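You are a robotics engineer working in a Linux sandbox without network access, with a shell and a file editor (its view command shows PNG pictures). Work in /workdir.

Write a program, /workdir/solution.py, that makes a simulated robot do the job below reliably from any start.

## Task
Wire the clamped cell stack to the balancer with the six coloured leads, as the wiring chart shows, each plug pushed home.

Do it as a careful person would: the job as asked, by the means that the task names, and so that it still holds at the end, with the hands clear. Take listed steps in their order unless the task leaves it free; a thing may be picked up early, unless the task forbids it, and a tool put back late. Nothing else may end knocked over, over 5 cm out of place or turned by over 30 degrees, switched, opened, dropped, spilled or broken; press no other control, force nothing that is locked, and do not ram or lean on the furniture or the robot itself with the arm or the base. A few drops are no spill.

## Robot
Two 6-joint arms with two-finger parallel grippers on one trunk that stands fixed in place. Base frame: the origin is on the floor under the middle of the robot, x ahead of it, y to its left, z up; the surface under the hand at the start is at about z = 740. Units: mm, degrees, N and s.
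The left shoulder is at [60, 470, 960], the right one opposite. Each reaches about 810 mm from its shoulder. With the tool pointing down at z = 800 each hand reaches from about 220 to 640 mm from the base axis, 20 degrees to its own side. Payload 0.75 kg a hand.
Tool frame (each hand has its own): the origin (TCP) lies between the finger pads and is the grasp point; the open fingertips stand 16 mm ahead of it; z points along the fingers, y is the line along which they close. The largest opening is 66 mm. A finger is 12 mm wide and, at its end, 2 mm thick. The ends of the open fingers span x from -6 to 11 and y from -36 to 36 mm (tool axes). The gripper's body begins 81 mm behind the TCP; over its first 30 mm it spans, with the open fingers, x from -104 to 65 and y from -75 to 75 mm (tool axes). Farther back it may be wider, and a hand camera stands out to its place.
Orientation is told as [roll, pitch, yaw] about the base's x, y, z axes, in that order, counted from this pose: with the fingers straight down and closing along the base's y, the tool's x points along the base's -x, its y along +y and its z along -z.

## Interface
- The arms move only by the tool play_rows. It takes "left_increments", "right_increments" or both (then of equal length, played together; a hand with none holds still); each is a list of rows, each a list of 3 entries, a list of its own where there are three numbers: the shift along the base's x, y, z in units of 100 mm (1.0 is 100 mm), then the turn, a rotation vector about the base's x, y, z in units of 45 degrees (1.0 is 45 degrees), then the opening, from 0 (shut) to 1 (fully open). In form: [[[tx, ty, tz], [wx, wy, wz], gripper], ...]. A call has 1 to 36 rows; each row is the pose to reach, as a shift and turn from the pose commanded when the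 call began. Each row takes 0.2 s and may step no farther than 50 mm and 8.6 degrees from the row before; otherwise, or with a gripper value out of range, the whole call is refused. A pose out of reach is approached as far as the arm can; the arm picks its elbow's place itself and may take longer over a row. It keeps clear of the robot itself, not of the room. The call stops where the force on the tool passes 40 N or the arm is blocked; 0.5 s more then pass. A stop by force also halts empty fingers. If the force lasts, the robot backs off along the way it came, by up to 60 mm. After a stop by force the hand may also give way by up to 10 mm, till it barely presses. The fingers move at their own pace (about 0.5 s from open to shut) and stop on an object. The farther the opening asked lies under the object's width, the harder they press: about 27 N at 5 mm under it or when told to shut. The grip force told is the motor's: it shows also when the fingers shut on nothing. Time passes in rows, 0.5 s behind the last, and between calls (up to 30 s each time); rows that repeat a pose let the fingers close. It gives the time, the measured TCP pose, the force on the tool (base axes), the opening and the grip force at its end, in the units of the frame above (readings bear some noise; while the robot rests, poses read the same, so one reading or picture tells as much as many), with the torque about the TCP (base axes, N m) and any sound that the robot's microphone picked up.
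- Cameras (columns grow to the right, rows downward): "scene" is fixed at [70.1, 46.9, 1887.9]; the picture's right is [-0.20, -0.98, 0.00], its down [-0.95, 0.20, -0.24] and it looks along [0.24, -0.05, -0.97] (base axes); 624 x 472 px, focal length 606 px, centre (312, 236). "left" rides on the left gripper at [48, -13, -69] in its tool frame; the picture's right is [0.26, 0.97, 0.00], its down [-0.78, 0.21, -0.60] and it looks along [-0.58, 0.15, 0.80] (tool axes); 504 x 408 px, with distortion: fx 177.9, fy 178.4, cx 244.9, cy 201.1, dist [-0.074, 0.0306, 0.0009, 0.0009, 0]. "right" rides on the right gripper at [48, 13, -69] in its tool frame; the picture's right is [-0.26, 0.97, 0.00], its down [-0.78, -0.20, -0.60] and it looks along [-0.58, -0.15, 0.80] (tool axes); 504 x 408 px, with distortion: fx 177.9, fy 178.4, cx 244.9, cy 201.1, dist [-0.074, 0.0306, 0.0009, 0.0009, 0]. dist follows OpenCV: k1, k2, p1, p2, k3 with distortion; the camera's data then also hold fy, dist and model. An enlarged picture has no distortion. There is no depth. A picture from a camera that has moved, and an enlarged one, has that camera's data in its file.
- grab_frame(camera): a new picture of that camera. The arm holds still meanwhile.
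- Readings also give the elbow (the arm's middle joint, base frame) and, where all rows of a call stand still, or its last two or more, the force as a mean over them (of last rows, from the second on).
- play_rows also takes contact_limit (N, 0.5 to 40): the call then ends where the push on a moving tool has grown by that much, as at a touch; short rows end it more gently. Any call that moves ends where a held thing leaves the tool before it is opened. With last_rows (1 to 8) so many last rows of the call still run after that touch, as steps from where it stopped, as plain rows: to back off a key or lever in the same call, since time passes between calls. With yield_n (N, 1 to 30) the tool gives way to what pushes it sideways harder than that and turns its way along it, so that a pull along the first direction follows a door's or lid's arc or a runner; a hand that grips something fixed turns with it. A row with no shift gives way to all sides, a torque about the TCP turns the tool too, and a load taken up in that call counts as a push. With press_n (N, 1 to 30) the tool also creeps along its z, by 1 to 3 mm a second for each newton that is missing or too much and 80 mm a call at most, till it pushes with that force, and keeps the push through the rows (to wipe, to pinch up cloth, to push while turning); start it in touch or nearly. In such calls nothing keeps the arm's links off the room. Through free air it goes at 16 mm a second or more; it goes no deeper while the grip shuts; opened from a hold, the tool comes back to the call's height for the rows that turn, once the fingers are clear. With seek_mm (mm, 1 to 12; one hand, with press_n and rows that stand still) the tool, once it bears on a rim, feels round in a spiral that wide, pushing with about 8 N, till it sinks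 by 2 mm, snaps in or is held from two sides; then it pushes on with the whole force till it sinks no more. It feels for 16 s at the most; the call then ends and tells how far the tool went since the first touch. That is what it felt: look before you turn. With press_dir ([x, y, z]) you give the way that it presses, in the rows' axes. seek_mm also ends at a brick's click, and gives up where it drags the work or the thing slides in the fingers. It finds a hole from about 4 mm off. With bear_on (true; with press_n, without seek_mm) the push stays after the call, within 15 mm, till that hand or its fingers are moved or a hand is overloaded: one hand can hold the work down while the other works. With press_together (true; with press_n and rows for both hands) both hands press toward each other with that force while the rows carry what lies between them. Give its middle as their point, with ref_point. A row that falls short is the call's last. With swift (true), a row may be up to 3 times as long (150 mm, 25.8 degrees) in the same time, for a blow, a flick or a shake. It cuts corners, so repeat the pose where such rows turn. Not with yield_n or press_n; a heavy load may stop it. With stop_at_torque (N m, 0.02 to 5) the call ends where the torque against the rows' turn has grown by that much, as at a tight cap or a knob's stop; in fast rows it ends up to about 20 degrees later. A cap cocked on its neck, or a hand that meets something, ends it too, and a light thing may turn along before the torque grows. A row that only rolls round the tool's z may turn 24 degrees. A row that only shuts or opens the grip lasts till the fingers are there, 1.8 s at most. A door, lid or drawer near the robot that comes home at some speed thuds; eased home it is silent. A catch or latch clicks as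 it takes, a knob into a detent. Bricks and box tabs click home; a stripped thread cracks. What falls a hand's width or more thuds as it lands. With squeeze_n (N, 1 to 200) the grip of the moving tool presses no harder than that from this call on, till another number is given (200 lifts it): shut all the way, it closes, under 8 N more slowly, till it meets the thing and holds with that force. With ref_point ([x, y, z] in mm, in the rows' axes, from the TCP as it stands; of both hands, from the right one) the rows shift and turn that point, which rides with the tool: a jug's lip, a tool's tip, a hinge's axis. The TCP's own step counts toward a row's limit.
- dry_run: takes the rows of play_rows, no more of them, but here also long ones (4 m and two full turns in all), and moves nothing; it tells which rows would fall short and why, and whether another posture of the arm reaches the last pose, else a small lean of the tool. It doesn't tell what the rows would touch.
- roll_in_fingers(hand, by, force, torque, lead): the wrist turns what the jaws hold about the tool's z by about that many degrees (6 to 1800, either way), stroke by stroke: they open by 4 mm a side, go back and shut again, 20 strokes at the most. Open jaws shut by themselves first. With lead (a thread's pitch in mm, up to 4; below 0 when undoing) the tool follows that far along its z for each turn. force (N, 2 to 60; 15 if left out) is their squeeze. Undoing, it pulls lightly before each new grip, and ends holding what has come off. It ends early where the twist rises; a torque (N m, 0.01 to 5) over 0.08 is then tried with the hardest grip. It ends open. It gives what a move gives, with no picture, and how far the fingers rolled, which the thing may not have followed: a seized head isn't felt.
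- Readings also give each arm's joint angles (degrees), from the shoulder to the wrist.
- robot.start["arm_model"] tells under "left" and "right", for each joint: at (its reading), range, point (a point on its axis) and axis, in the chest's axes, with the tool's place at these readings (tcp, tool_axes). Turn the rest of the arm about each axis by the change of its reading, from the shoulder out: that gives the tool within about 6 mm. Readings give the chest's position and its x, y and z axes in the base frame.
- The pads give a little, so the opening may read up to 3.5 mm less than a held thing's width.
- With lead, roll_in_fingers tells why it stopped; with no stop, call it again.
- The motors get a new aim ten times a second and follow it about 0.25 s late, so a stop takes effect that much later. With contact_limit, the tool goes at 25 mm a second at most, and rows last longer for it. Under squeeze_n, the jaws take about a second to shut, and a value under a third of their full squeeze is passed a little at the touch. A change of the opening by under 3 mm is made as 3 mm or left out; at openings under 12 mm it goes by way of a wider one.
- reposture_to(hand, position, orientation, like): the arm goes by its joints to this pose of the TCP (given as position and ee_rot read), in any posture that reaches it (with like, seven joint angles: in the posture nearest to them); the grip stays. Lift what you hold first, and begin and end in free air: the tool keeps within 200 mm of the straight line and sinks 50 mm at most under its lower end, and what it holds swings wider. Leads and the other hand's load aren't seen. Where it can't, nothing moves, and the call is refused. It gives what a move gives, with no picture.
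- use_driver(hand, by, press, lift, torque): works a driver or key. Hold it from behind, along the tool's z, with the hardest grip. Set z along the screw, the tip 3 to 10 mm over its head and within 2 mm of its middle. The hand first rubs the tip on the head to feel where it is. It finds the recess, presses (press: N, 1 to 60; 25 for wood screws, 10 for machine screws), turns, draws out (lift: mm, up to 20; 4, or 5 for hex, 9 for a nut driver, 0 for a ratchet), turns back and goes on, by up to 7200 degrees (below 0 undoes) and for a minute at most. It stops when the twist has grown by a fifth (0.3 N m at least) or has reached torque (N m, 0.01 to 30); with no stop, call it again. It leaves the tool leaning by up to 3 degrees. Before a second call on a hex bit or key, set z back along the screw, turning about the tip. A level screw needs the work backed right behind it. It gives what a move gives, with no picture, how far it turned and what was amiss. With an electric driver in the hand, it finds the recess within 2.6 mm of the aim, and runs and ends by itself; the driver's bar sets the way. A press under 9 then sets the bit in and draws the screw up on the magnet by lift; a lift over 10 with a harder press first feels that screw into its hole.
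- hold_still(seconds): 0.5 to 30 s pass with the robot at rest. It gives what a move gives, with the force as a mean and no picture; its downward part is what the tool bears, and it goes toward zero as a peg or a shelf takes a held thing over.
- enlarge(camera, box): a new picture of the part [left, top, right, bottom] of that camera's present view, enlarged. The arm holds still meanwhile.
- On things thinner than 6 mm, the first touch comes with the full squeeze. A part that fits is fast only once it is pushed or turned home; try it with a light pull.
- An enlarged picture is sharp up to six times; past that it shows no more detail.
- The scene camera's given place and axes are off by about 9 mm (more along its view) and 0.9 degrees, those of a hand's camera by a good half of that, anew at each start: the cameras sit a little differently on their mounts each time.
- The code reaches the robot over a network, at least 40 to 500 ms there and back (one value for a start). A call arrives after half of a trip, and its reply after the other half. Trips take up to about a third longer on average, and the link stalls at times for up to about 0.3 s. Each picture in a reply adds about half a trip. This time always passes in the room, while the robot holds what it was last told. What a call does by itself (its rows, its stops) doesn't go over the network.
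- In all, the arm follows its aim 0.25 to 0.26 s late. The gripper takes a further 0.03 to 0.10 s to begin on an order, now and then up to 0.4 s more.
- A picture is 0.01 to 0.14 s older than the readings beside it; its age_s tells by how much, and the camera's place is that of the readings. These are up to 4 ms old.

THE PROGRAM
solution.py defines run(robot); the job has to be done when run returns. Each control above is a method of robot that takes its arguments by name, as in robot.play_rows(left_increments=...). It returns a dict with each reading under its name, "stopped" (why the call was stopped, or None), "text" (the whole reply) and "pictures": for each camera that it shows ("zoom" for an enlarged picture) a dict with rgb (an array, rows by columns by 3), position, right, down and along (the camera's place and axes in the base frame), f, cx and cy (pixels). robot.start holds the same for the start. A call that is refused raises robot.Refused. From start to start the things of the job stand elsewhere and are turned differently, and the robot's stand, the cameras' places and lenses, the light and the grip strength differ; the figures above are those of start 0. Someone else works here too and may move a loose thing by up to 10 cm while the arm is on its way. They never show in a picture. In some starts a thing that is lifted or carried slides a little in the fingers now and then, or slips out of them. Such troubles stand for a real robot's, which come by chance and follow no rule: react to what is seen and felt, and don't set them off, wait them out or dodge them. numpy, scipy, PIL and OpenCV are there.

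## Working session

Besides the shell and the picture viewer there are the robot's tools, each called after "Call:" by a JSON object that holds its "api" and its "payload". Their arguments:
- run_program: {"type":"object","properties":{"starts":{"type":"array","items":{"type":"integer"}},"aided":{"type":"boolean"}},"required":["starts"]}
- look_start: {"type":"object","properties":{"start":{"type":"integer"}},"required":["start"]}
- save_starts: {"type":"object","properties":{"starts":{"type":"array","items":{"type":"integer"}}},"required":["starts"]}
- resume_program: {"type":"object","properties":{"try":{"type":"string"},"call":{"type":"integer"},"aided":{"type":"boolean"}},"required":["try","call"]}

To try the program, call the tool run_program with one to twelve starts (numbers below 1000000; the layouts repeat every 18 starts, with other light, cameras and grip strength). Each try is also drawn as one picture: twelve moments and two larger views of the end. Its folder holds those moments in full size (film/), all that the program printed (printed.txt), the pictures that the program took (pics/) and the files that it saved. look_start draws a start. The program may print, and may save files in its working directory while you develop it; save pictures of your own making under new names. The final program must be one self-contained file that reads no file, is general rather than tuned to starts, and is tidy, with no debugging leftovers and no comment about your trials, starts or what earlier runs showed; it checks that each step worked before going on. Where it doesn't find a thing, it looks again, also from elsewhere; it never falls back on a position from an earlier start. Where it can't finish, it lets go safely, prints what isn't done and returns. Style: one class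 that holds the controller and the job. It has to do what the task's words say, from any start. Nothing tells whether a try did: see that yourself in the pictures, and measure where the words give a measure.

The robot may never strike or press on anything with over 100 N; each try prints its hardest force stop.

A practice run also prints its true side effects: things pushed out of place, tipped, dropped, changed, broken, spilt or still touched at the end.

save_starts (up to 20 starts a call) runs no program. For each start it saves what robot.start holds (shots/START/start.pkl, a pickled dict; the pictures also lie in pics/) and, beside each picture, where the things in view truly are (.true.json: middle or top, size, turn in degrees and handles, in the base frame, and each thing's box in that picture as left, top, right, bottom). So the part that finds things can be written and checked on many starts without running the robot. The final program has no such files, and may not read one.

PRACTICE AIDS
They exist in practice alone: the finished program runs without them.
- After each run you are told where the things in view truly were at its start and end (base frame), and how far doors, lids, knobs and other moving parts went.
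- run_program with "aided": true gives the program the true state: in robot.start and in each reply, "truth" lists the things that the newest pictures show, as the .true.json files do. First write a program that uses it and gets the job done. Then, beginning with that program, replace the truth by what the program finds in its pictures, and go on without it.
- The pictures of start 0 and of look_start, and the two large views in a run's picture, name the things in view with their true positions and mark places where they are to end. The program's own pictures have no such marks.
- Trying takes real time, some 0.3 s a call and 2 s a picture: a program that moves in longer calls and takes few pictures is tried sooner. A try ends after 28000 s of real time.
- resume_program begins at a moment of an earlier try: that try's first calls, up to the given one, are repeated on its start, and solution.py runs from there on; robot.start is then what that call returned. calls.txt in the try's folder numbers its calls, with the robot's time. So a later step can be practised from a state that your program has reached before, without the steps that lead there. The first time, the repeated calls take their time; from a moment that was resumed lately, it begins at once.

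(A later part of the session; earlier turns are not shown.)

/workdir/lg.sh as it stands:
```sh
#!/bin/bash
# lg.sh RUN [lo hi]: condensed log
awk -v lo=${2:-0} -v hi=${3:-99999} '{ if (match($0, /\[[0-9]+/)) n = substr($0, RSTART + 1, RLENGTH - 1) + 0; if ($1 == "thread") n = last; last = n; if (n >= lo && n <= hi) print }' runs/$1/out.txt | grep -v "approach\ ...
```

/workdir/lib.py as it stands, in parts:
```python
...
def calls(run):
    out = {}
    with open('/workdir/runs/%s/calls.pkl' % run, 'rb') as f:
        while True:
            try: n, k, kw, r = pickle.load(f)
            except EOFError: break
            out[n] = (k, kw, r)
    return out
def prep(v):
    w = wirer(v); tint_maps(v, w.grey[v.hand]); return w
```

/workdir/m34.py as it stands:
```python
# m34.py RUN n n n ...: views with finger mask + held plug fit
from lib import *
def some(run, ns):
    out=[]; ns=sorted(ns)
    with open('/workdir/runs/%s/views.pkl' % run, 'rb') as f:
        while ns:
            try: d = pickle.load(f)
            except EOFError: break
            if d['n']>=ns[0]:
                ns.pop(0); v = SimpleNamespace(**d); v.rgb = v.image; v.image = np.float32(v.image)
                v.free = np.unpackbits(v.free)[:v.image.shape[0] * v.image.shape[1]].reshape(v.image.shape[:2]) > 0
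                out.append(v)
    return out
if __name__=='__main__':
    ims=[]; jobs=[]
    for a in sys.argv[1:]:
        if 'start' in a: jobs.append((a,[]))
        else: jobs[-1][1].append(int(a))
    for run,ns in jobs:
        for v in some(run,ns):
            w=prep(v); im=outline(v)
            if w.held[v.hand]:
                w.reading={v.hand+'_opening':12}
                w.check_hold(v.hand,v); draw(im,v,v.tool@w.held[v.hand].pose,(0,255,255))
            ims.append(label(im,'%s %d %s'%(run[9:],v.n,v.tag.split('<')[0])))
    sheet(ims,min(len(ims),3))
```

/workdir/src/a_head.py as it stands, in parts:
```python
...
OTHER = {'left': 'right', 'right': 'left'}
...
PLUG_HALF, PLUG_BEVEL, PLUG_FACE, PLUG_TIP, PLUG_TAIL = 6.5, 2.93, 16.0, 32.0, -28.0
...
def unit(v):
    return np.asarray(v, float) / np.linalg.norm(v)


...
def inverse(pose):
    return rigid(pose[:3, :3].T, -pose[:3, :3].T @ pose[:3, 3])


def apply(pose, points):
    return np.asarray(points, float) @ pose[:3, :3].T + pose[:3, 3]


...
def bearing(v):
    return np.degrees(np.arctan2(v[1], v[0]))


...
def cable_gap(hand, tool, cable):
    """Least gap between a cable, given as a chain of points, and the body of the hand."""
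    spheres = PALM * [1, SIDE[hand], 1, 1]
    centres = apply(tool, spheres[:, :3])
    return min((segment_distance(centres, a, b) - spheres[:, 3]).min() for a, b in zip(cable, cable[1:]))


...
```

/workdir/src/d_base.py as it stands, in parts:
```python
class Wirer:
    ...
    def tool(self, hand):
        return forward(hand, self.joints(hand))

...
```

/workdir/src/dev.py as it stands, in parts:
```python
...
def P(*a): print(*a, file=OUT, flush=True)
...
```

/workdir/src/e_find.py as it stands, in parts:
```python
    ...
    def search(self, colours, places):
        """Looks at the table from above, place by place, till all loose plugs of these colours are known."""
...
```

```bash
cd /workdir && cat m47.py | head -60; cat > m62.py <<'EOF'
exec(open('m47.py').read().split("def make")[0])
import re
for d in sorted(glob.glob('runs/042_start*'))+sorted(glob.glob('runs/041_start*')):
    run=d[5:]; C=calls(run); txt=open(d+'/out.txt').read()
    ev=[(int(m[1]),int(m[2]),m[3]) for m in re.finditer(r"\[(\d+)-(\d+)\] (?:face_cable|draw_apart)\['(\w+)'\]",txt)]
    for (a,b,h),v in zip(ev,some(run,[a for a,b,h in ev])):
        w=prep(v); k=max(k for k in C if k<=a and C[k][0]=='play_rows'); w.reading=C[k][2]
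        o=OTHER[h]; tail=lambda x: apply(w.tool(x)@w.held[x].pose,PLUG_TAIL*Z)
        T=w.tool(h); P=T@w.held[h].pose
        t0,t1=tail(h),tail(o)
        gap=cable_gap(h,T,[t0,t0+400*Z]); gap2=cable_gap(h,T,[t0,t1])
        # where the straight cable passes at the plate's level, in tool axes
        L=apply(inverse(T),[t0,t1]); s=(-110-L[0,2])/(L[1,2]-L[0,2]); p=L[0]+s*(L[1]-L[0])
        fw=unit(T[:3,2]*[1,1,0]); lat=np.cross(Z,fw); pl=apply(T,(-112,0,-108))-t0
        nxt=re.search(r"\[%d-(\d+)\] stand_by\[\] -> \w+ F (.*)"%b,txt)
        stop=bool(re.search(r"\[(%s)\] STOP"%'|'.join(str(i) for i in range(a,b+5)),txt))
        print(run[4:],'%4d'%a,h[0],w.held[h].colour[:3],'fw %4.0f pitch %2.0f roll %3.0f'%(bearing(T[:3,2]),np.degrees(np.arccos(-T[2,2])),np.degrees(np.arcsin(T[2,1]))),'tilt %2.0f'%np.degrees(np.arccos(-P[2,2])),'gap %3.0f %3.0f'%(gap,gap2),'cable@plate',p[:2].round(0),'plate fw/lat %.0f %.0f'%(pl@fw,pl@lat),'STOP' if stop else '')
EOF
python3 m62.py 2>&1 | tail -170
```

```text
from m34 import *
import time
class Fake:
    Refused=ValueError
    def __init__(s,w,r): s.w=w; s.start={'time_s':0}; s.r=dict(r); s.n=0; s.snap=True
    def hold_still(s,seconds): return s.r
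    def play_rows(s,**kw):
        s.n+=1
        for h in SIDE:
            rows=kw.get(h+'_increments')
            if rows:
                assert 1<=len(rows)<=36, len(rows)
                P=np.array([[0,0,0]]+[r[0] for r in rows])*100; T=np.array([[0,0,0]]+[r[1] for r in rows])*45
                assert np.linalg.norm(np.diff(P,axis=0),axis=1).max()<=50 and np.linalg.norm(np.diff(T,axis=0),axis=1).max()<=8.6
                if kw.get('press_n'): P[-1]+=np.array(kw['press_dir'])*(min(80,3.2*len(rows)) if kw['press_n']==4 else 9 if kw['press_n']>4 else 0)
                pose=forward(h,s.w.read_joints(h)); pose=rigid(Rotation.from_rotvec(T[-1],degrees=True).as_matrix()@pose[:3,:3],pose[:3,3]+P[-1])
                q=backward(h,pose); s.r=dict(s.r); s.r[h+'_position']=list(pose[:3,3]); s.r[h+'_ee_rot']=list(Rotation.from_matrix(pose[:3,:3]@np.diag([-1.,1,-1])).as_euler('xyz',degrees=True)); s.r[h+'_joint angles']=list(np.insert(q,2,0)); s.r[h+'_opening']=max(rows[-1][2]*66,12)
        s.r['text']='heard: a snap' if kw.get('press_n',0)>11 and s.snap else ''; s.r['stopped']=None
        return s.r
def make(n):
    v=some('039_start106',[n])[0]; w=prep(v); C=calls('039_start106'); n=max(k for k in C if k<=v.n and C[k][0]=='play_rows'); w.reading=C[n][2]; w.robot=Fake(w,w.reading)
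    w.failed={s:[] for s in SOCKETS}; w.misses=[]
    for p in w.plugged.values(): p.trusted=True
    return v,w
v,w=make(356)
w.note_plugs(v,w.lying['red'][0].pose[:3,3],130); print(len(w.lying['red']))
ways=w.ways('red'); p=w.plan(w.lying['red'],ways); print(p.cost,p.hand,p.opening,apply(p.grip,[(-2,0,17.5),(7.5,0,17.5)]))
w.check_hold=lambda h,v=None: w.holds(h)
print(w.pick(p), w.lying['red'], w.opening)
v,w=make(120)
w.sight_socket=lambda h,s,g: w.socket(s); w.check_hold=lambda h,v=None: w.holds(h); w.look=lambda *a: None; w.seat_gap=lambda *a: 0.3
def give(h,c,grip=AIR_GRIP):
    w.held[h]=SimpleNamespace(colour=c,pose=inverse(grip)); w.robot.r[h+'_opening']=12; w.reading[h+'_opening']=12; w.opening[h]=0
w.plugged={}
for c in WIRING:
  for h in SIDE:
    give(h,c); w.robot.r['time_s']=10; t=time.time(); print(c,h,w.well_held(h), w.connect(h), w.robot.n, round(time.time()-t,1))
print(list(w.plugged))
w.start_over('green','left'); print(list(w.plugged), bool(w.held['left'])); t=time.time(); w.lay_down('left'); print('laid', time.time()-t)
w.robot.snap=False; w.seat_gap=lambda *a: 3.0
give('left','green',grip_pose(36,-8,4)); print(w.well_held('left'),w.well_held('left',3), w.connect('left'), len(w.failed['B2']), w.robot.n)
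for h in SIDE:
  for g in (AIR_GRIP, grip_pose(0,0,4.5), grip_pose(44,0,4), grip_pose(-25,8,4.5,-1), grip_pose(40,3,4.5,-1)):
    give(h,'green',g)
    for tilt in (0,0.8):
        t=time.time(); e,ps=w.meeting_point(h,tilt); print(h,tilt,(e-w.panel['stack'][:3,3]).round(0),len(ps),round(time.time()-t,1),end=' | ')
    for places in (itertools.product((-130, -90), (0, 60, 200, 260)),itertools.product((-60, 0), (290, 360, 430))):
        t=time.time(); print(len(w.resting_poses(h,[(x, y * SIDE[h] - 100) for x, y in places])),round(time.time()-t,1),end=' ')
    print()
w.check_time(); w.give_up(); print('ok', w.held)
start140  195 l red fw  -27 pitch 49 roll   1 tilt  2 gap  10   1 cable@plate [-112.    1.] plate fw/lat -12 -2 
start140  356 r bla fw   93 pitch 48 roll  20 tilt 20 gap  21  32 cable@plate [-105.   64.] plate fw/lat -16 -45 
start140  481 r whi fw   72 pitch 48 roll -14 tilt 14 gap   9   7 cable@plate [-132.  -29.] plate fw/lat -14 31 
start140  519 l whi fw  -73 pitch 78 roll   2 tilt 30 gap  61  61 cable@plate [-986.   63.] plate fw/lat -77 -3 
start140  614 l yel fw  -43 pitch 49 roll   1 tilt  1 gap   9  20 cable@plate [-156.    0.] plate fw/lat -11 -3 
start140  647 r yel fw   25 pitch 37 roll -15 tilt 21 gap  13   9 cable@plate [-98. -33.] plate fw/lat 12 42 
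start140  739 r gre fw   28 pitch 48 roll  -1 tilt  1 gap  10   1 cable@plate [-112.    1.] plate fw/lat -10 1 
start141  105 l blu fw  -29 pitch 52 roll   1 tilt  4 gap  15   7 cable@plate [-121.   -1.] plate fw/lat -19 -1 
start141  202 l red fw  -14 pitch 47 roll   1 tilt  1 gap   8  -3 cable@plate [-105.   -1.] plate fw/lat -7 -1 
start141  296 l bla fw  -68 pitch 40 roll -26 tilt 30 gap  32  26 cable@plate [-67. -62.] plate fw/lat -11 66 
start141  329 r bla fw    3 pitch 69 roll  38 tilt 41 gap  56  57 cable@plate [-239.  224.] plate fw/lat -68 -63 
start141  429 r whi fw  100 pitch 51 roll  -7 tilt  7 gap   9  11 cable@plate [-138.   -4.] plate fw/lat -17 14 
start141  525 l yel fw  -29 pitch 48 roll   1 tilt  1 gap   8  14 cable@plate [-144.   -4.] plate fw/lat -10 -3 
start141  626 r gre fw   -2 pitch 49 roll   1 tilt  1 gap   8   2 cable@plate [-127.   17.] plate fw/lat -9 -2 
start141  659 l gre fw  -11 pitch 63 roll  11 tilt 18 gap  35  46 cable@plate [-268.   44.] plate fw/lat -47 -21 
start142  101 l blu fw  -14 pitch 47 roll   0 tilt  1 gap   8  -4 cable@plate [-104.   -0.] plate fw/lat -7 -1 
start142  223 l red fw  -29 pitch 47 roll   1 tilt  1 gap   8  14 cable@plate [-142.   -3.] plate fw/lat -9 -3 
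start142  322 r bla fw   30 pitch 47 roll  -1 tilt  1 gap   7  -2 cable@plate [-107.   -1.] plate fw/lat -8 3 
start142  417 r whi fw   30 pitch 48 roll  -2 tilt  2 gap   8   2 cable@plate [-113.   -1.] plate fw/lat -10 4 
start142  507 l yel fw  -14 pitch 46 roll   1 tilt  2 gap   7  -4 cable@plate [-105.    1.] plate fw/lat -7 -1 
start142  596 r gre fw   30 pitch 49 roll  -1 tilt  2 gap  11   5 cable@plate [-118.    1.] plate fw/lat -13 2 
start143  109 l blu fw  -77 pitch 57 roll  35 tilt 35 gap  46  47 cable@plate [-132.   97.] plate fw/lat -44 -66 
start143  142 r blu fw   31 pitch 43 roll  26 tilt 29 gap  35  35 cable@plate [-89.  82.] plate fw/lat -14 -63 
start143  240 l red fw  -29 pitch 49 roll   1 tilt  1 gap   9   1 cable@plate [-111.   -0.] plate fw/lat -11 -2 
start143  274 r red fw   77 pitch 38 roll  29 tilt 36 gap  24  29 cable@plate [-75.  73.] plate fw/lat -15 -76 
start143  365 r bla fw   28 pitch 48 roll  -1 tilt  1 gap   8  -1 cable@plate [-109.   -1.] plate fw/lat -10 2 
start143  477 r whi fw  104 pitch 50 roll   1 tilt  2 gap  11  15 cable@plate [-150.   -9.] plate fw/lat -13 -2 
start143  519 l whi fw -109 pitch 32 roll -12 tilt 22 gap   4   3 cable@plate [-82. -22.] plate fw/lat 23 39 
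start143  617 l yel fw  -30 pitch 46 roll   0 tilt  2 gap   8  15 cable@plate [-145.   -3.] plate fw/lat -5 -0 
start143  704 r gre fw   -1 pitch 47 roll   0 tilt  1 gap   9  -4 cable@plate [-104.    1.] plate fw/lat -8 -0 
start143  741 l gre fw  -68 pitch 28 roll -22 tilt 38 gap  15  20 cable@plate [-54. -50.] plate fw/lat 3 78 
start144  102 l blu fw   -6 pitch 54 roll   2 tilt  6 gap  20  12 cable@plate [-144.   12.] plate fw/lat -25 -3 
start144  132 r blu fw   33 pitch 64 roll  25 tilt 28 gap  46  57 cable@plate [-252.  141.] plate fw/lat -53 -45 
start144  231 l red fw  -19 pitch 48 roll   0 tilt  0 gap   9   2 cable@plate [-112.   -2.] plate fw/lat -9 -1 
start144  332 r bla fw   19 pitch 49 roll  -1 tilt  1 gap   9  -1 cable@plate [-109.   -1.] plate fw/lat -11 2 
start144  445 r whi fw   20 pitch 48 roll   0 tilt  0 gap  10   0 cable@plate [-110.    1.] plate fw/lat -10 -0 
start144  544 l yel fw  -19 pitch 56 roll  -0 tilt  8 gap  22  13 cable@plate [-139.   -2.] plate fw/lat -27 0 
start144  633 r gre fw   31 pitch 48 roll  -2 tilt  2 gap   6  -0 cable@plate [-109.   -2.] plate fw/lat -9 5 
start145  103 l blu fw  -16 pitch 54 roll  -5 tilt  8 gap  16  18 cable@plate [-158.  -30.] plate fw/lat -24 10 
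start145  134 r blu fw    9 pitch 68 roll  -5 tilt 21 gap  46  55 cable@plate [-329.  -13.] plate fw/lat -57 9 
start145  231 l red fw  -30 pitch 66 roll  -3 tilt 18 gap  42  32 cable@plate [-198.  -14.] plate fw/lat -52 6 
start145  321 r bla fw    9 pitch 86 roll  -9 tilt 39 gap  62  62 cable@plate [-837. -128.] plate fw/lat -94 15 
start145  379 l bla fw   -7 pitch 32 roll  11 tilt 21 gap   3  -3 cable@plate [-78.  15.] plate fw/lat 23 -34 STOP
start145  554 r bla fw   39 pitch 58 roll  14 tilt 17 gap  27  24 cable@plate [-155.   52.] plate fw/lat -36 -29 
start145  584 l bla fw -101 pitch 68 roll -47 tilt 48 gap  52  56 cable@plate [-220. -256.] plate fw/lat -70 77 
start145  684 r whi fw   42 pitch 49 roll  -2 tilt  2 gap  10   3 cable@plate [-114.   -2.] plate fw/lat -13 4 
start145  780 l yel fw  -11 pitch 50 roll   2 tilt  3 gap   9  -2 cable@plate [-112.    9.] plate fw/lat -13 -4 
start145  871 r gre fw   27 pitch 47 roll  -1 tilt  2 gap   6  -5 cable@plate [-103.   -1.] plate fw/lat -7 3 
start146  104 l blu fw   -1 pitch 49 roll  -0 tilt  1 gap   9   1 cable@plate [-126.  -14.] plate fw/lat -9 1 
start146  134 r blu fw   11 pitch 69 roll  -8 tilt 22 gap  47  55 cable@plate [-342.  -36.] plate fw/lat -59 14 
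start146  231 l red fw  -28 pitch 48 roll   2 tilt  2 gap   5  15 cable@plate [-144.    1.] plate fw/lat -7 -4 
start146  323 r bla fw   -4 pitch 48 roll  -2 tilt  2 gap   6  -3 cable@plate [-106.   -1.] plate fw/lat -8 4 
start146  354 l bla fw  -41 pitch 39 roll -18 tilt 22 gap  21  24 cable@plate [-100.  -51.] plate fw/lat 3 49 
start146  489 r whi fw   13 pitch 51 roll  -2 tilt  4 gap  13  -1 cable@plate [-120.  -13.] plate fw/lat -18 5 
start146  588 l yel fw  -14 pitch 46 roll   1 tilt  2 gap   5  -3 cable@plate [-105.    1.] plate fw/lat -4 -3 
start146  680 r gre fw   44 pitch 49 roll  -2 tilt  2 gap   8  17 cable@plate [-148.   -1.] plate fw/lat -11 4 
start147   99 l blu fw  -15 pitch 47 roll   0 tilt  1 gap   9  -4 cable@plate [-105.    1.] plate fw/lat -8 -0 
start147  192 l red fw  -28 pitch 48 roll   2 tilt  2 gap   7  -3 cable@plate [-105.    2.] plate fw/lat -9 -3 
start147  288 r bla fw   -4 pitch 73 roll  -4 tilt 26 gap  57  48 cable@plate [-276.  -13.] plate fw/lat -69 6 
start147  322 l bla fw    2 pitch 34 roll  11 tilt 19 gap   4  -6 cable@plate [-80.  13.] plate fw/lat 21 -31 STOP
start147  471 r whi fw   29 pitch 49 roll  -2 tilt  2 gap   9   3 cable@plate [-114.   -2.] plate fw/lat -13 4 
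start147  565 l yel fw  -29 pitch 48 roll   1 tilt  1 gap   8   2 cable@plate [-112.   -0.] plate fw/lat -11 -3 
start147  653 r gre fw   43 pitch 48 roll  -1 tilt  1 gap   7  -2 cable@plate [-107.   -0.] plate fw/lat -8 3 
start148  106 l blu fw  -11 pitch 50 roll   0 tilt  2 gap  13   9 cable@plate [-138.  -13.] plate fw/lat -15 -0 
start148  135 r blu fw   12 pitch 69 roll  -5 tilt 22 gap  49  57 cable@plate [-356.  -17.] plate fw/lat -60 10 
start148  228 l red fw  -42 pitch 47 roll   2 tilt  2 gap   5  -2 cable@plate [-107.    1.] plate fw/lat -7 -4 
start148  408 r bla fw   11 pitch 74 roll  -2 tilt 26 gap  58  47 cable@plate [-270.   -9.] plate fw/lat -69 4 
start148  500 l bla fw  -92 pitch 31 roll -12 tilt 22 gap   1   8 cable@plate [-80. -27.] plate fw/lat 26 38 
start148  627 r whi fw   27 pitch 50 roll  -1 tilt  2 gap  11   3 cable@plate [-114.   -2.] plate fw/lat -14 3 
start148  756 l yel fw  -73 pitch 46 roll  -0 tilt  2 gap   7  -1 cable@plate [-122.  -14.] plate fw/lat -5 0 
start148  786 r yel fw   33 pitch 67 roll  14 tilt 22 gap  43  54 cable@plate [-311.   94.] plate fw/lat -55 -25 
start148  884 r gre fw   28 pitch 46 roll  -1 tilt  2 gap   7  -5 cable@plate [-102.    1.] plate fw/lat -6 1 
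start125  103 l blu fw  -16 pitch 79 roll   4 tilt 32 gap  61  61 cable@plate [-426.   23.] plate fw/lat -81 -7 
start125  148 r blu fw   96 pitch 43 roll  30 tilt 34 gap  31  34 cable@plate [-87.  82.] plate fw/lat -19 -72 
start125  237 l red fw  -43 pitch 48 roll   2 tilt  2 gap   7  -0 cable@plate [-109.   -0.] plate fw/lat -9 -3 
start125  329 r bla fw   16 pitch 47 roll   1 tilt  1 gap   8  -4 cable@plate [-104.    0.] plate fw/lat -7 -1 
start125  434 r whi fw  106 pitch 50 roll   1 tilt  2 gap  11  16 cable@plate [-150.   -7.] plate fw/lat -14 -2 
start125  472 l whi fw -114 pitch 33 roll -16 tilt 24 gap  10   9 cable@plate [-79. -28.] plate fw/lat 17 48 
start125  565 l yel fw  -29 pitch 48 roll   1 tilt  1 gap   8  15 cable@plate [-145.   -2.] plate fw/lat -8 -1 
start125  662 r gre fw   -0 pitch 45 roll   0 tilt  3 gap   7  -7 cable@plate [-100.    1.] plate fw/lat -4 -1 
start125  693 l gre fw  -52 pitch 23 roll -14 tilt 33 gap  12  15 cable@plate [-58. -35.] plate fw/lat 29 60 
start126  103 l blu fw   -6 pitch 53 roll   2 tilt  5 gap  17   9 cable@plate [-138.   12.] plate fw/lat -23 -4 
start126  251 l red fw  -19 pitch 47 roll   0 tilt  1 gap   8  -1 cable@plate [-108.   -2.] plate fw/lat -7 -1 
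start126  295 l red fw -103 pitch 45 roll -11 tilt 11 gap  -0   5 cable@plate [-123.  -30.] plate fw/lat -2 26 
start126  386 r bla fw   19 pitch 51 roll  -1 tilt  3 gap  13   4 cable@plate [-116.   -2.] plate fw/lat -16 2 
start126  484 r whi fw   93 pitch 47 roll   0 tilt  2 gap   7  -2 cable@plate [-120.   16.] plate fw/lat -6 -1 
start126  578 l yel fw  -21 pitch 50 roll  -2 tilt  3 gap  10  -1 cable@plate [-117.   -9.] plate fw/lat -14 5 
start126  668 r gre fw   20 pitch 47 roll   0 tilt  1 gap   9  -3 cable@plate [-105.    1.] plate fw/lat -7 -0 
start126  825 l gre fw -123 pitch 55 roll -16 tilt 17 gap  20  32 cable@plate [-203.  -40.] plate fw/lat -28 32 
start126  855 l gre fw  -59 pitch 35 roll -16 tilt 23 gap  13  22 cable@plate [-86. -42.] plate fw/lat 12 47 
start127  103 l blu fw  -17 pitch 52 roll  -5 tilt  6 gap  10  12 cable@plate [-145.  -28.] plate fw/lat -18 11 
start127  132 r blu fw   12 pitch 70 roll  -7 tilt 23 gap  50  58 cable@plate [-370.  -29.] plate fw/lat -62 12 
start127  294 l blu fw  -54 pitch 49 roll -11 tilt 11 gap   5   3 cable@plate [-106.  -29.] plate fw/lat -12 25 
start127  393 l red fw  -31 pitch 67 roll  -3 tilt 20 gap  46  35 cable@plate [-210.  -15.] plate fw/lat -56 5 
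start127  487 r bla fw   10 pitch 85 roll -10 tilt 38 gap  61  61 cable@plate [-650. -104.] plate fw/lat -91 17 
start127  542 l bla fw   13 pitch 34 roll  15 tilt 23 gap  11   6 cable@plate [-79.  24.] plate fw/lat 14 -44 
start127  639 l bla fw  -48 pitch 47 roll -19 tilt 20 gap  19  20 cable@plate [-108.  -49.] plate fw/lat -13 44 
start127  745 r whi fw  102 pitch 48 roll  -1 tilt  1 gap   9  -3 cable@plate [-118.   14.] plate fw/lat -9 1 
start127  833 l yel fw  -27 pitch 48 roll   1 tilt  1 gap   9  -0 cable@plate [-109.    4.] plate fw/lat -10 -2 
start127  933 r gre fw   27 pitch 52 roll  -2 tilt  4 gap  14   6 cable@plate [-122.   -3.] plate fw/lat -19 4 
start128  100 l blu fw    1 pitch 52 roll   1 tilt  4 gap  14  12 cable@plate [-144.  -10.] plate fw/lat -18 -2 
start128  131 r blu fw   13 pitch 68 roll  -6 tilt 21 gap  47  55 cable@plate [-333.  -22.] plate fw/lat -58 10 
start128  169 l blu fw   -6 pitch 50 roll  11 tilt 11 gap   7  15 cable@plate [-153.   27.] plate fw/lat -15 -24 
start128  266 l red fw  -29 pitch 47 roll   1 tilt  1 gap   7  -2 cable@plate [-107.    2.] plate fw/lat -7 -3 
start128  382 r bla fw   -5 pitch 50 roll  -1 tilt  2 gap  11   7 cable@plate [-133.    9.] plate fw/lat -15 3 
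start128  414 l bla fw  -11 pitch 62 roll   9 tilt 16 gap  33  42 cable@plate [-247.   28.] plate fw/lat -44 -17 
start128  502 r whi fw   45 pitch 49 roll  -1 tilt  1 gap  10   2 cable@plate [-113.    1.] plate fw/lat -12 3 
start128  605 l yel fw  -42 pitch 48 roll   2 tilt  2 gap   5  17 cable@plate [-149.    2.] plate fw/lat -8 -5 
start128  700 r gre fw   58 pitch 47 roll  -2 tilt  2 gap   5  -1 cable@plate [-119.   11.] plate fw/lat -5 4 
start128  732 l gre fw  -39 pitch 68 roll -17 tilt 25 gap  47  59 cable@plate [-347. -122.] plate fw/lat -58 30 
start129  100 l blu fw  -15 pitch 47 roll   0 tilt  1 gap   8  -4 cable@plate [-105.    1.] plate fw/lat -7 -1 
start129  191 l red fw  -27 pitch 48 roll   2 tilt  2 gap   7  -2 cable@plate [-107.    2.] plate fw/lat -10 -4 
start129  291 r bla fw   -3 pitch 73 roll  -8 tilt 26 gap  55  45 cable@plate [-264.  -40.] plate fw/lat -68 14 
start129  335 l bla fw -116 pitch 38 roll -19 tilt 24 gap  18  22 cable@plate [-89. -44.] plate fw/lat 6 53 
start129  424 r whi fw   28 pitch 50 roll  -1 tilt  2 gap  11   4 cable@plate [-116.   -1.] plate fw/lat -14 3 
start129  520 l yel fw  -29 pitch 50 roll   2 tilt  2 gap  10   4 cable@plate [-115.    1.] plate fw/lat -13 -4 
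start129  613 r gre fw   28 pitch 48 roll  -2 tilt  2 gap   7  -0 cable@plate [-109.   -3.] plate fw/lat -9 3 
start130  108 l blu fw  -72 pitch 48 roll  -1 tilt  1 gap   8   2 cable@plate [-128.  -18.] plate fw/lat -9 2 
start130  140 r blu fw    5 pitch 50 roll  26 tilt 26 gap  33  45 cable@plate [-122.   91.] plate fw/lat -26 -54 
start130  231 l red fw  -42 pitch 47 roll   2 tilt  2 gap   5  -3 cable@plate [-106.    0.] plate fw/lat -7 -5 
start130  322 r bla fw   10 pitch 74 roll  -3 tilt 26 gap  58  49 cable@plate [-287.  -18.] plate fw/lat -70 6 
start130  424 l bla fw  -77 pitch 29 roll -11 tilt 23 gap   0   9 cable@plate [-76. -30.] plate fw/lat 28 38 
start130  555 r whi fw  104 pitch 47 roll   0 tilt  1 gap   6  -4 cable@plate [-117.   15.] plate fw/lat -4 -1 
start130  653 l yel fw  -10 pitch 49 roll   1 tilt  1 gap  10   6 cable@plate [-133.  -13.] plate fw/lat -11 -2 
start130  684 r yel fw   28 pitch 70 roll  -3 tilt 23 gap  51  60 cable@plate [-380.   -3.] plate fw/lat -62 5 
start130  774 r gre fw   29 pitch 47 roll  -0 tilt  1 gap   8  -5 cable@plate [-103.    1.] plate fw/lat -6 0 
start131  109 l blu fw    0 pitch 54 roll -15 tilt 15 gap  19  27 cable@plate [-157.  -58.] plate fw/lat -27 30 
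start131  200 l red fw   -4 pitch 48 roll  -1 tilt  1 gap   6  -4 cable@plate [-104.   -4.] plate fw/lat -8 3 
start131  292 r bla fw   50 pitch 46 roll  -1 tilt  2 gap   7  -5 cable@plate [-112.   13.] plate fw/lat -5 1 
start131  322 l bla fw  -45 pitch 64 roll -20 tilt 24 gap  42  53 cable@plate [-268. -111.] plate fw/lat -52 36 
start131  410 r whi fw   20 pitch 52 roll  -1 tilt  4 gap  16   7 cable@plate [-123.   -2.] plate fw/lat -19 1 
start131  508 l yel fw  -19 pitch 48 roll   0 tilt  1 gap  10   2 cable@plate [-113.   -1.] plate fw/lat -11 -1 
start131  596 r gre fw   20 pitch 48 roll  -0 tilt  1 gap   9  -1 cable@plate [-108.    0.] plate fw/lat -9 1 
start132  121 l blu fw  -24 pitch 87 roll   1 tilt 39 gap  61  61 cable@plate [-1160.    -9.] plate fw/lat -95 -2 
start132  154 r blu fw   89 pitch 45 roll  36 tilt 40 gap  28  31 cable@plate [-79. 105.] plate fw/lat -33 -80 
start132  249 l red fw  -27 pitch 46 roll   1 tilt  2 gap   6  -6 cable@plate [-101.   -2.] plate fw/lat -4 -2 
start132  350 r bla fw    9 pitch 64 roll  -4 tilt 16 gap  37  26 cable@plate [-181.  -14.] plate fw/lat -47 7 
start132  384 l bla fw  -81 pitch 36 roll -15 tilt 21 gap  11  16 cable@plate [-91. -36.] plate fw/lat 14 43 
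start132  479 r whi fw   70 pitch 46 roll  -0 tilt  2 gap   8  -1 cable@plate [-122.   15.] plate fw/lat -6 0 
start132  530 l whi fw -106 pitch 61 roll  23 tilt 25 gap  39  50 cable@plate [-202.  112.] plate fw/lat -46 -42 
start132  617 l yel fw  -26 pitch 47 roll   1 tilt  2 gap   7  12 cable@plate [-137.   -2.] plate fw/lat -6 -1 
start132  711 r gre fw   40 pitch 47 roll  -3 tilt  3 gap   4  -2 cable@plate [-105.   -7.] plate fw/lat -8 7 
start133  110 l blu fw  -34 pitch 48 roll   1 tilt  1 gap   8  15 cable@plate [-144.   -3.] plate fw/lat -9 -2 
start133  296 l red fw  -80 pitch 47 roll  -3 tilt  3 gap   4  -0 cable@plate [-120.  -23.] plate fw/lat -7 7 
start133  395 r bla fw  -17 pitch 48 roll  -3 tilt  3 gap   5  -3 cable@plate [-103.   -7.] plate fw/lat -10 7 
start133  428 l bla fw  -93 pitch 35 roll -18 tilt 25 gap  16  19 cable@plate [-85. -40.] plate fw/lat 10 52 
start133  528 r whi fw  108 pitch 46 roll  -1 tilt  2 gap   4   0 cable@plate [-121.   10.] plate fw/lat -2 2 
start133  634 l yel fw  -49 pitch 48 roll   1 tilt  1 gap   8  17 cable@plate [-151.    3.] plate fw/lat -9 -3 
start133  727 r gre fw    2 pitch 47 roll  -2 tilt  2 gap   6  -2 cable@plate [-106.   -4.] plate fw/lat -8 4 
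start134  108 l blu fw  -29 pitch 49 roll   1 tilt  2 gap  10   0 cable@plate [-110.    2.] plate fw/lat -12 -3 
start134  209 l red fw  -15 pitch 47 roll   0 tilt  1 gap   7  -8 cable@plate [-99.   2.] plate fw/lat -5 -1 
start134  338 r bla fw   -0 pitch 75 roll  -0 tilt 27 gap  60  52 cable@plate [-305.   -4.] plate fw/lat -71 1 
start134  374 l bla fw  -71 pitch 31 roll -22 tilt 33 gap  21  25 cable@plate [-65. -56.] plate fw/lat 5 70 
start134  462 r whi fw   30 pitch 48 roll  -1 tilt  1 gap   8  -1 cable@plate [-109.   -0.] plate fw/lat -9 3 
start134  555 l yel fw  -15 pitch 47 roll   1 tilt  1 gap   7  -3 cable@plate [-106.    1.] plate fw/lat -7 -2 
start134  654 r gre fw   29 pitch 48 roll  -1 tilt  1 gap   9   0 cable@plate [-110.   -1.] plate fw/lat -10 2 
start135  105 l blu fw  -29 pitch 52 roll   1 tilt  4 gap  15   6 cable@plate [-120.    1.] plate fw/lat -18 -2 
start135  210 l red fw  -29 pitch 49 roll   1 tilt  1 gap  10  -0 cable@plate [-109.    1.] plate fw/lat -11 -1 
start135  300 r bla fw   30 pitch 48 roll  -1 tilt  1 gap   9  -1 cable@plate [-109.   -0.] plate fw/lat -10 2 
start135  622 r whi fw   25 pitch 50 roll  -1 tilt  2 gap  10   2 cable@plate [-113.   -4.] plate fw/lat -13 3 
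start135  654 l whi fw  -63 pitch 39 roll -23 tilt 27 gap  26  32 cable@plate [-94. -58.] plate fw/lat -3 59 
start135  773 l yel fw  -13 pitch 46 roll   1 tilt  2 gap   5  -7 cable@plate [-100.    1.] plate fw/lat -4 -3 
start135  869 r gre fw   15 pitch 48 roll  -0 tilt  0 gap   9  -3 cable@plate [-105.   -0.] plate fw/lat -7 0 
start136  102 l blu fw  -41 pitch 50 roll   3 tilt  3 gap  10   5 cable@plate [-118.    3.] plate fw/lat -15 -6 
start136  208 l red fw -108 pitch 44 roll  -8 tilt 10 gap  -5   7 cable@plate [-108.  -34.] plate fw/lat -1 20 
start136  301 r bla fw   70 pitch 47 roll  -2 tilt  2 gap   5  -2 cable@plate [-116.   11.] plate fw/lat -7 4 
start136  332 l bla fw  -36 pitch 62 roll -12 tilt 18 gap  33  45 cable@plate [-250.  -64.] plate fw/lat -44 23 
start136  427 r whi fw  101 pitch 46 roll   0 tilt  2 gap   5  -6 cable@plate [-113.   14.] plate fw/lat -2 -0 
start136  523 l yel fw  -24 pitch 48 roll   1 tilt  2 gap   7  14 cable@plate [-142.   -2.] plate fw/lat -8 -3 
start136  612 r gre fw   28 pitch 47 roll  -0 tilt  1 gap   8  -4 cable@plate [-104.    0.] plate fw/lat -8 1 
```

```bash
cd /workdir && W=190 ./lg.sh 042_start148 200 400; echo ...; W=190 ./lg.sh 042_start148 930 1200; ls runs/042_start148 | head -40
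```

```text
[206-207] shut_on['right', 'red'] -> True op 12.0 miss [ 0.2 -0.3  0.9]
[200-209] pick[] -> True 
[209-210] hoist['right'] -> True 
    [218] hanging110 [19.  9. -8.] tilt 2
    [221] hanging50 [-3.  1.  2.] tilt 2
[226-227] shut_on['left', 'red'] -> True op 12.0 miss [-0.7  0.5  0.2]
[228-230] draw_apart['left'] -> None F [[3.9, -10.7, -0.1], [5.0, 3.4, 4.3]]
[210-230] catch['left'] -> True 
[230-232] stand_by[] -> True F [[1.5, -3.8, -2.4], [-0.3, -1.8, 1.7]]
[234-254] thread B4 True az75 q[ 33.  41.  71.  53.  63. -96.] tip [  1.5  -0.9 -10.1] tilt [ 0.1 -0.3] lean42.4 corner[-10.3  -0.2  -1.
[255-256] rock['left'] -> None 15 z -15.8
[256-257] rock['left'] -> None 18 z -17.1
[257-258] rock['left'] -> None 18 z -19.2
[254-259] press_home['left'] -> None False z -18.9
[263-264] shut_on['left', 'red'] -> True op 12.0 miss [ 8.3 -0.4  4.8]
[261-264] grip_anew['left'] -> True 
[254-264] seat['left', 'B4'] -> False snap False gap None
[264-265] rock['left'] -> None -10 z 64.6
[264-265] draw_out['left', 'B4'] -> True 
[275-276] sweep['left'] -> True 
[267-292] thread B4 True az75 q[ 33.  41.  73.  53.  61. -98.] tip [  1.6  -1.  -10.4] tilt [ 1.4 -0.6] lean43.1 corner[-8.1 -0.2  5.7] 
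[295-296] shut_on['left', 'red'] -> True op 12.0 miss [ 1.8 -0.1  3.9]
[293-296] grip_anew['left'] -> True 
[297-298] rock['left'] -> None 15 z -15.6
[298-299] rock['left'] -> None 18 z -16.7
[299-300] rock['left'] -> None 18 z -18.2
[296-301] press_home['left'] -> None False z -17.7
[305-306] shut_on['left', 'red'] -> True op 12.0 miss [6.3 0.2 2.5]
[303-306] grip_anew['left'] -> True 
[292-306] seat['left', 'B4'] -> False snap False gap 2.4
[306-307] rock['left'] -> None -10 z 49.2
[306-307] draw_out['left', 'B4'] -> True 
[319-320] sweep['left'] -> True 
[309-330] thread B4 True az-165 q[ 63.  44.  67. -51.  68.  98.] tip [  0.3  -0.5 -10.8] tilt [-1.  -0.1] lean41.7 corner[-8.2  0.1  6.4] 
[333-334] shut_on['left', 'red'] -> True op 12.2 miss [ 3.  -0.7  2.3]
[331-334] grip_anew['left'] -> True 
[335-336] rock['left'] -> None 15 z -15.7
[336-337] rock['left'] -> None 18 z -17.1
   [338] heard: snap
[337-338] rock['left'] -> None 18 z -17.8
[334-339] press_home['left'] -> None True z -17.6
[330-341] seat['left', 'B4'] -> True snap True gap None
[343-345] back_out['left'] -> None z 273 tool_z [ 0.12 -0.21 -0.97]
[234-346] connect['left'] -> True 
[346-366] thread 5 True az-60 q[  26.   50.   71.   50.   73. -117.] tip [ 2.4  0.7 -9.4] tilt [-0.5  1.5] lean44.5 corner[-5.4  0.7  2.8] 
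   [368] heard: snap
[367-368] rock['right'] -> None 15 z -16.2
[366-369] press_home['right'] -> None True z -16.3
[366-371] seat['right', '5'] -> True snap True gap None
[373-376] back_out['right'] -> None z 252 tool_z [-0.01 -0.02 -1.  ]
[346-377] connect['right'] -> True 
[378-382] aim[] -> * c49 left op28 lean0 st3 at [-131.   81. -116.] az-169 lit6
[387-388] shut_on['left', 'black'] -> True op 12.0 miss [0.6 1.  0.2]
[382-390] pick[] -> True 
[390-391] hoist['left'] -> True 
[378-391] fetch['black'] -> True 
    [399] hanging110 [21. -9.  7.] tilt 25
[391-410] catch['right'] -> True 
[378-562] wire['black'] -> None 
DONE black 563 t 1095.4 ['B0', '1']
...
   [940] heard: snap
[939-940] rock['right'] -> None 15 z -16.3
[938-941] press_home['right'] -> None True z -16.3
[938-943] seat['right', '3'] -> True snap True gap None
[945-949] back_out['right'] -> None z 258 tool_z [ 0.   -0.01 -1.  ]
[951-961] inspect['left'] -> * {'B3': -0.1, 'B4': 1.8, 'B0': 0.4, 'T': -0.2, 'B1': -0.2, 'B2': -0.1}
[968-969] shut_on['left', 'red'] -> True op 12.2 miss [-0.5 -0.8 -0.5]
[961-969] regrip['left', 'B4'] -> True 
[970-971] rock['left'] -> None 15 z -16.2
[971-972] rock['left'] -> None 18 z -16.9
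[969-973] press_home['left'] -> None False z -16.9
[975-977] back_out['left'] -> None z 274 tool_z [ 0.11 -0.21 -0.97]
[951-978] mend['left'] -> False 
[978-988] inspect['right'] -> * {'4': 0, '5': -0.2, '1': 0, '6': 0, '2': 0, '3': -0.4}
[978-989] mend['right'] -> True 
[989-989] wire['blue'] -> None 
[989-989] wire['red'] -> None 
[989-989] wire['black'] -> None 
[989-989] wire['white'] -> None 
[989-989] wire['yellow'] -> None 
[989-989] wire['green'] -> None 
[989-999] inspect['left'] -> * {'B3': -0.0, 'B0': 0.2, 'T': -0.2, 'B1': -0.3, 'B2': -0.1, 'B4': 1.6}
[989-1000] mend['left'] -> True 
[1000-1010] inspect['right'] -> * {'4': 0, '5': -0.2, '1': 0, '6': -2.5, '2': -0.0, '3': -0.6}
[1000-1011] mend['right'] -> True 
calls.pkl
calls.txt
film
film.png
out.txt
ov_0197_blue.png
ov_0378_red.png
ov_0563_black.png
ov_0726_white.png
ov_0848_yellow.png
ov_0951_green.png
ov_1012_end.png
pics
printed.txt
solution.py
views.pkl
```

```bash
cd /workdir && cat > m63.py <<'EOF'
exec(open('m47.py').read().split("def make")[0])
import re
E=[]
for d in sorted(glob.glob('runs/042_start*'))+sorted(glob.glob('runs/041_start*')):
    run=d[5:]; C=calls(run); txt=open(d+'/out.txt').read()
    ev=[(int(m[1]),int(m[2]),m[3]) for m in re.finditer(r"\[(\d+)-(\d+)\] (?:face_cable|draw_apart)\['(\w+)'\]",txt)]
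    for (a,b,h),v in zip(ev,some(run,[a for a,b,h in ev])):
        w=prep(v); k=max(k for k in C if k<=a and C[k][0]=='play_rows'); w.reading=C[k][2]
        stop=bool(re.search(r"\[(%s)\] STOP"%'|'.join(str(i) for i in range(a,b+5)),txt))
        E.append((run,a,h,stop,{k:x for k,x in vars(w).items()}))
pickle.dump(E,open('tmp/catches.pkl','wb')); print(len(E))
EOF
python3 m63.py; cat m25.py m34.py | head -70
```

```text
194
# m25.py RUN items...: ov pictures (oN) and views (N)
from m34 import *
ims=[]; jobs=[]
for a in sys.argv[1:]:
    if 'start' in a: jobs.append((a,[]))
    else: jobs[-1][1].append(a)
for run,items in jobs:
    ns=sorted(int(a) for a in items if a[0]!='o'); V=dict(zip(ns,some(run,ns)))
    for a in items:
        if a[0]=='o':
            fs=sorted(glob.glob('runs/%s/ov_*'%run)); f=([f for f in fs if int(f.split('ov_')[1][:4])>=int(a[1:])]+fs[-1:])[0]
            ims.append(label(cv2.resize(cv2.imread(f)[...,::-1],(504,408),interpolation=cv2.INTER_AREA),run[9:]+' '+f.split('/')[-1]))
        elif int(a) in V:
            v=V[int(a)]; ims.append(label(v.rgb.copy(),'%s %d %s'%(run[9:],v.n,v.tag.split('<')[0])))
sheet(ims,min(len(ims),4 if len(ims)!=6 else 3),scale=.85)
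# m34.py RUN n n n ...: views with finger mask + held plug fit
from lib import *
def some(run, ns):
    out=[]; ns=sorted(ns)
    with open('/workdir/runs/%s/views.pkl' % run, 'rb') as f:
        while ns:
            try: d = pickle.load(f)
            except EOFError: break
            if d['n']>=ns[0]:
                ns.pop(0); v = SimpleNamespace(**d); v.rgb = v.image; v.image = np.float32(v.image)
                v.free = np.unpackbits(v.free)[:v.image.shape[0] * v.image.shape[1]].reshape(v.image.shape[:2]) > 0
                out.append(v)
    return out
if __name__=='__main__':
    ims=[]; jobs=[]
    for a in sys.argv[1:]:
        if 'start' in a: jobs.append((a,[]))
        else: jobs[-1][1].append(int(a))
    for run,ns in jobs:
        for v in some(run,ns):
            w=prep(v); im=outline(v)
            if w.held[v.hand]:
                w.reading={v.hand+'_opening':12}
                w.check_hold(v.hand,v); draw(im,v,v.tool@w.held[v.hand].pose,(0,255,255))
            ims.append(label(im,'%s %d %s'%(run[9:],v.n,v.tag.split('<')[0])))
    sheet(ims,min(len(ims),3))
```

```bash
cd /workdir && python3 m25.py 042_start148 249 261 287 303 325 341 953 955 957 959 961 o1012
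```

```text
(no output)
```

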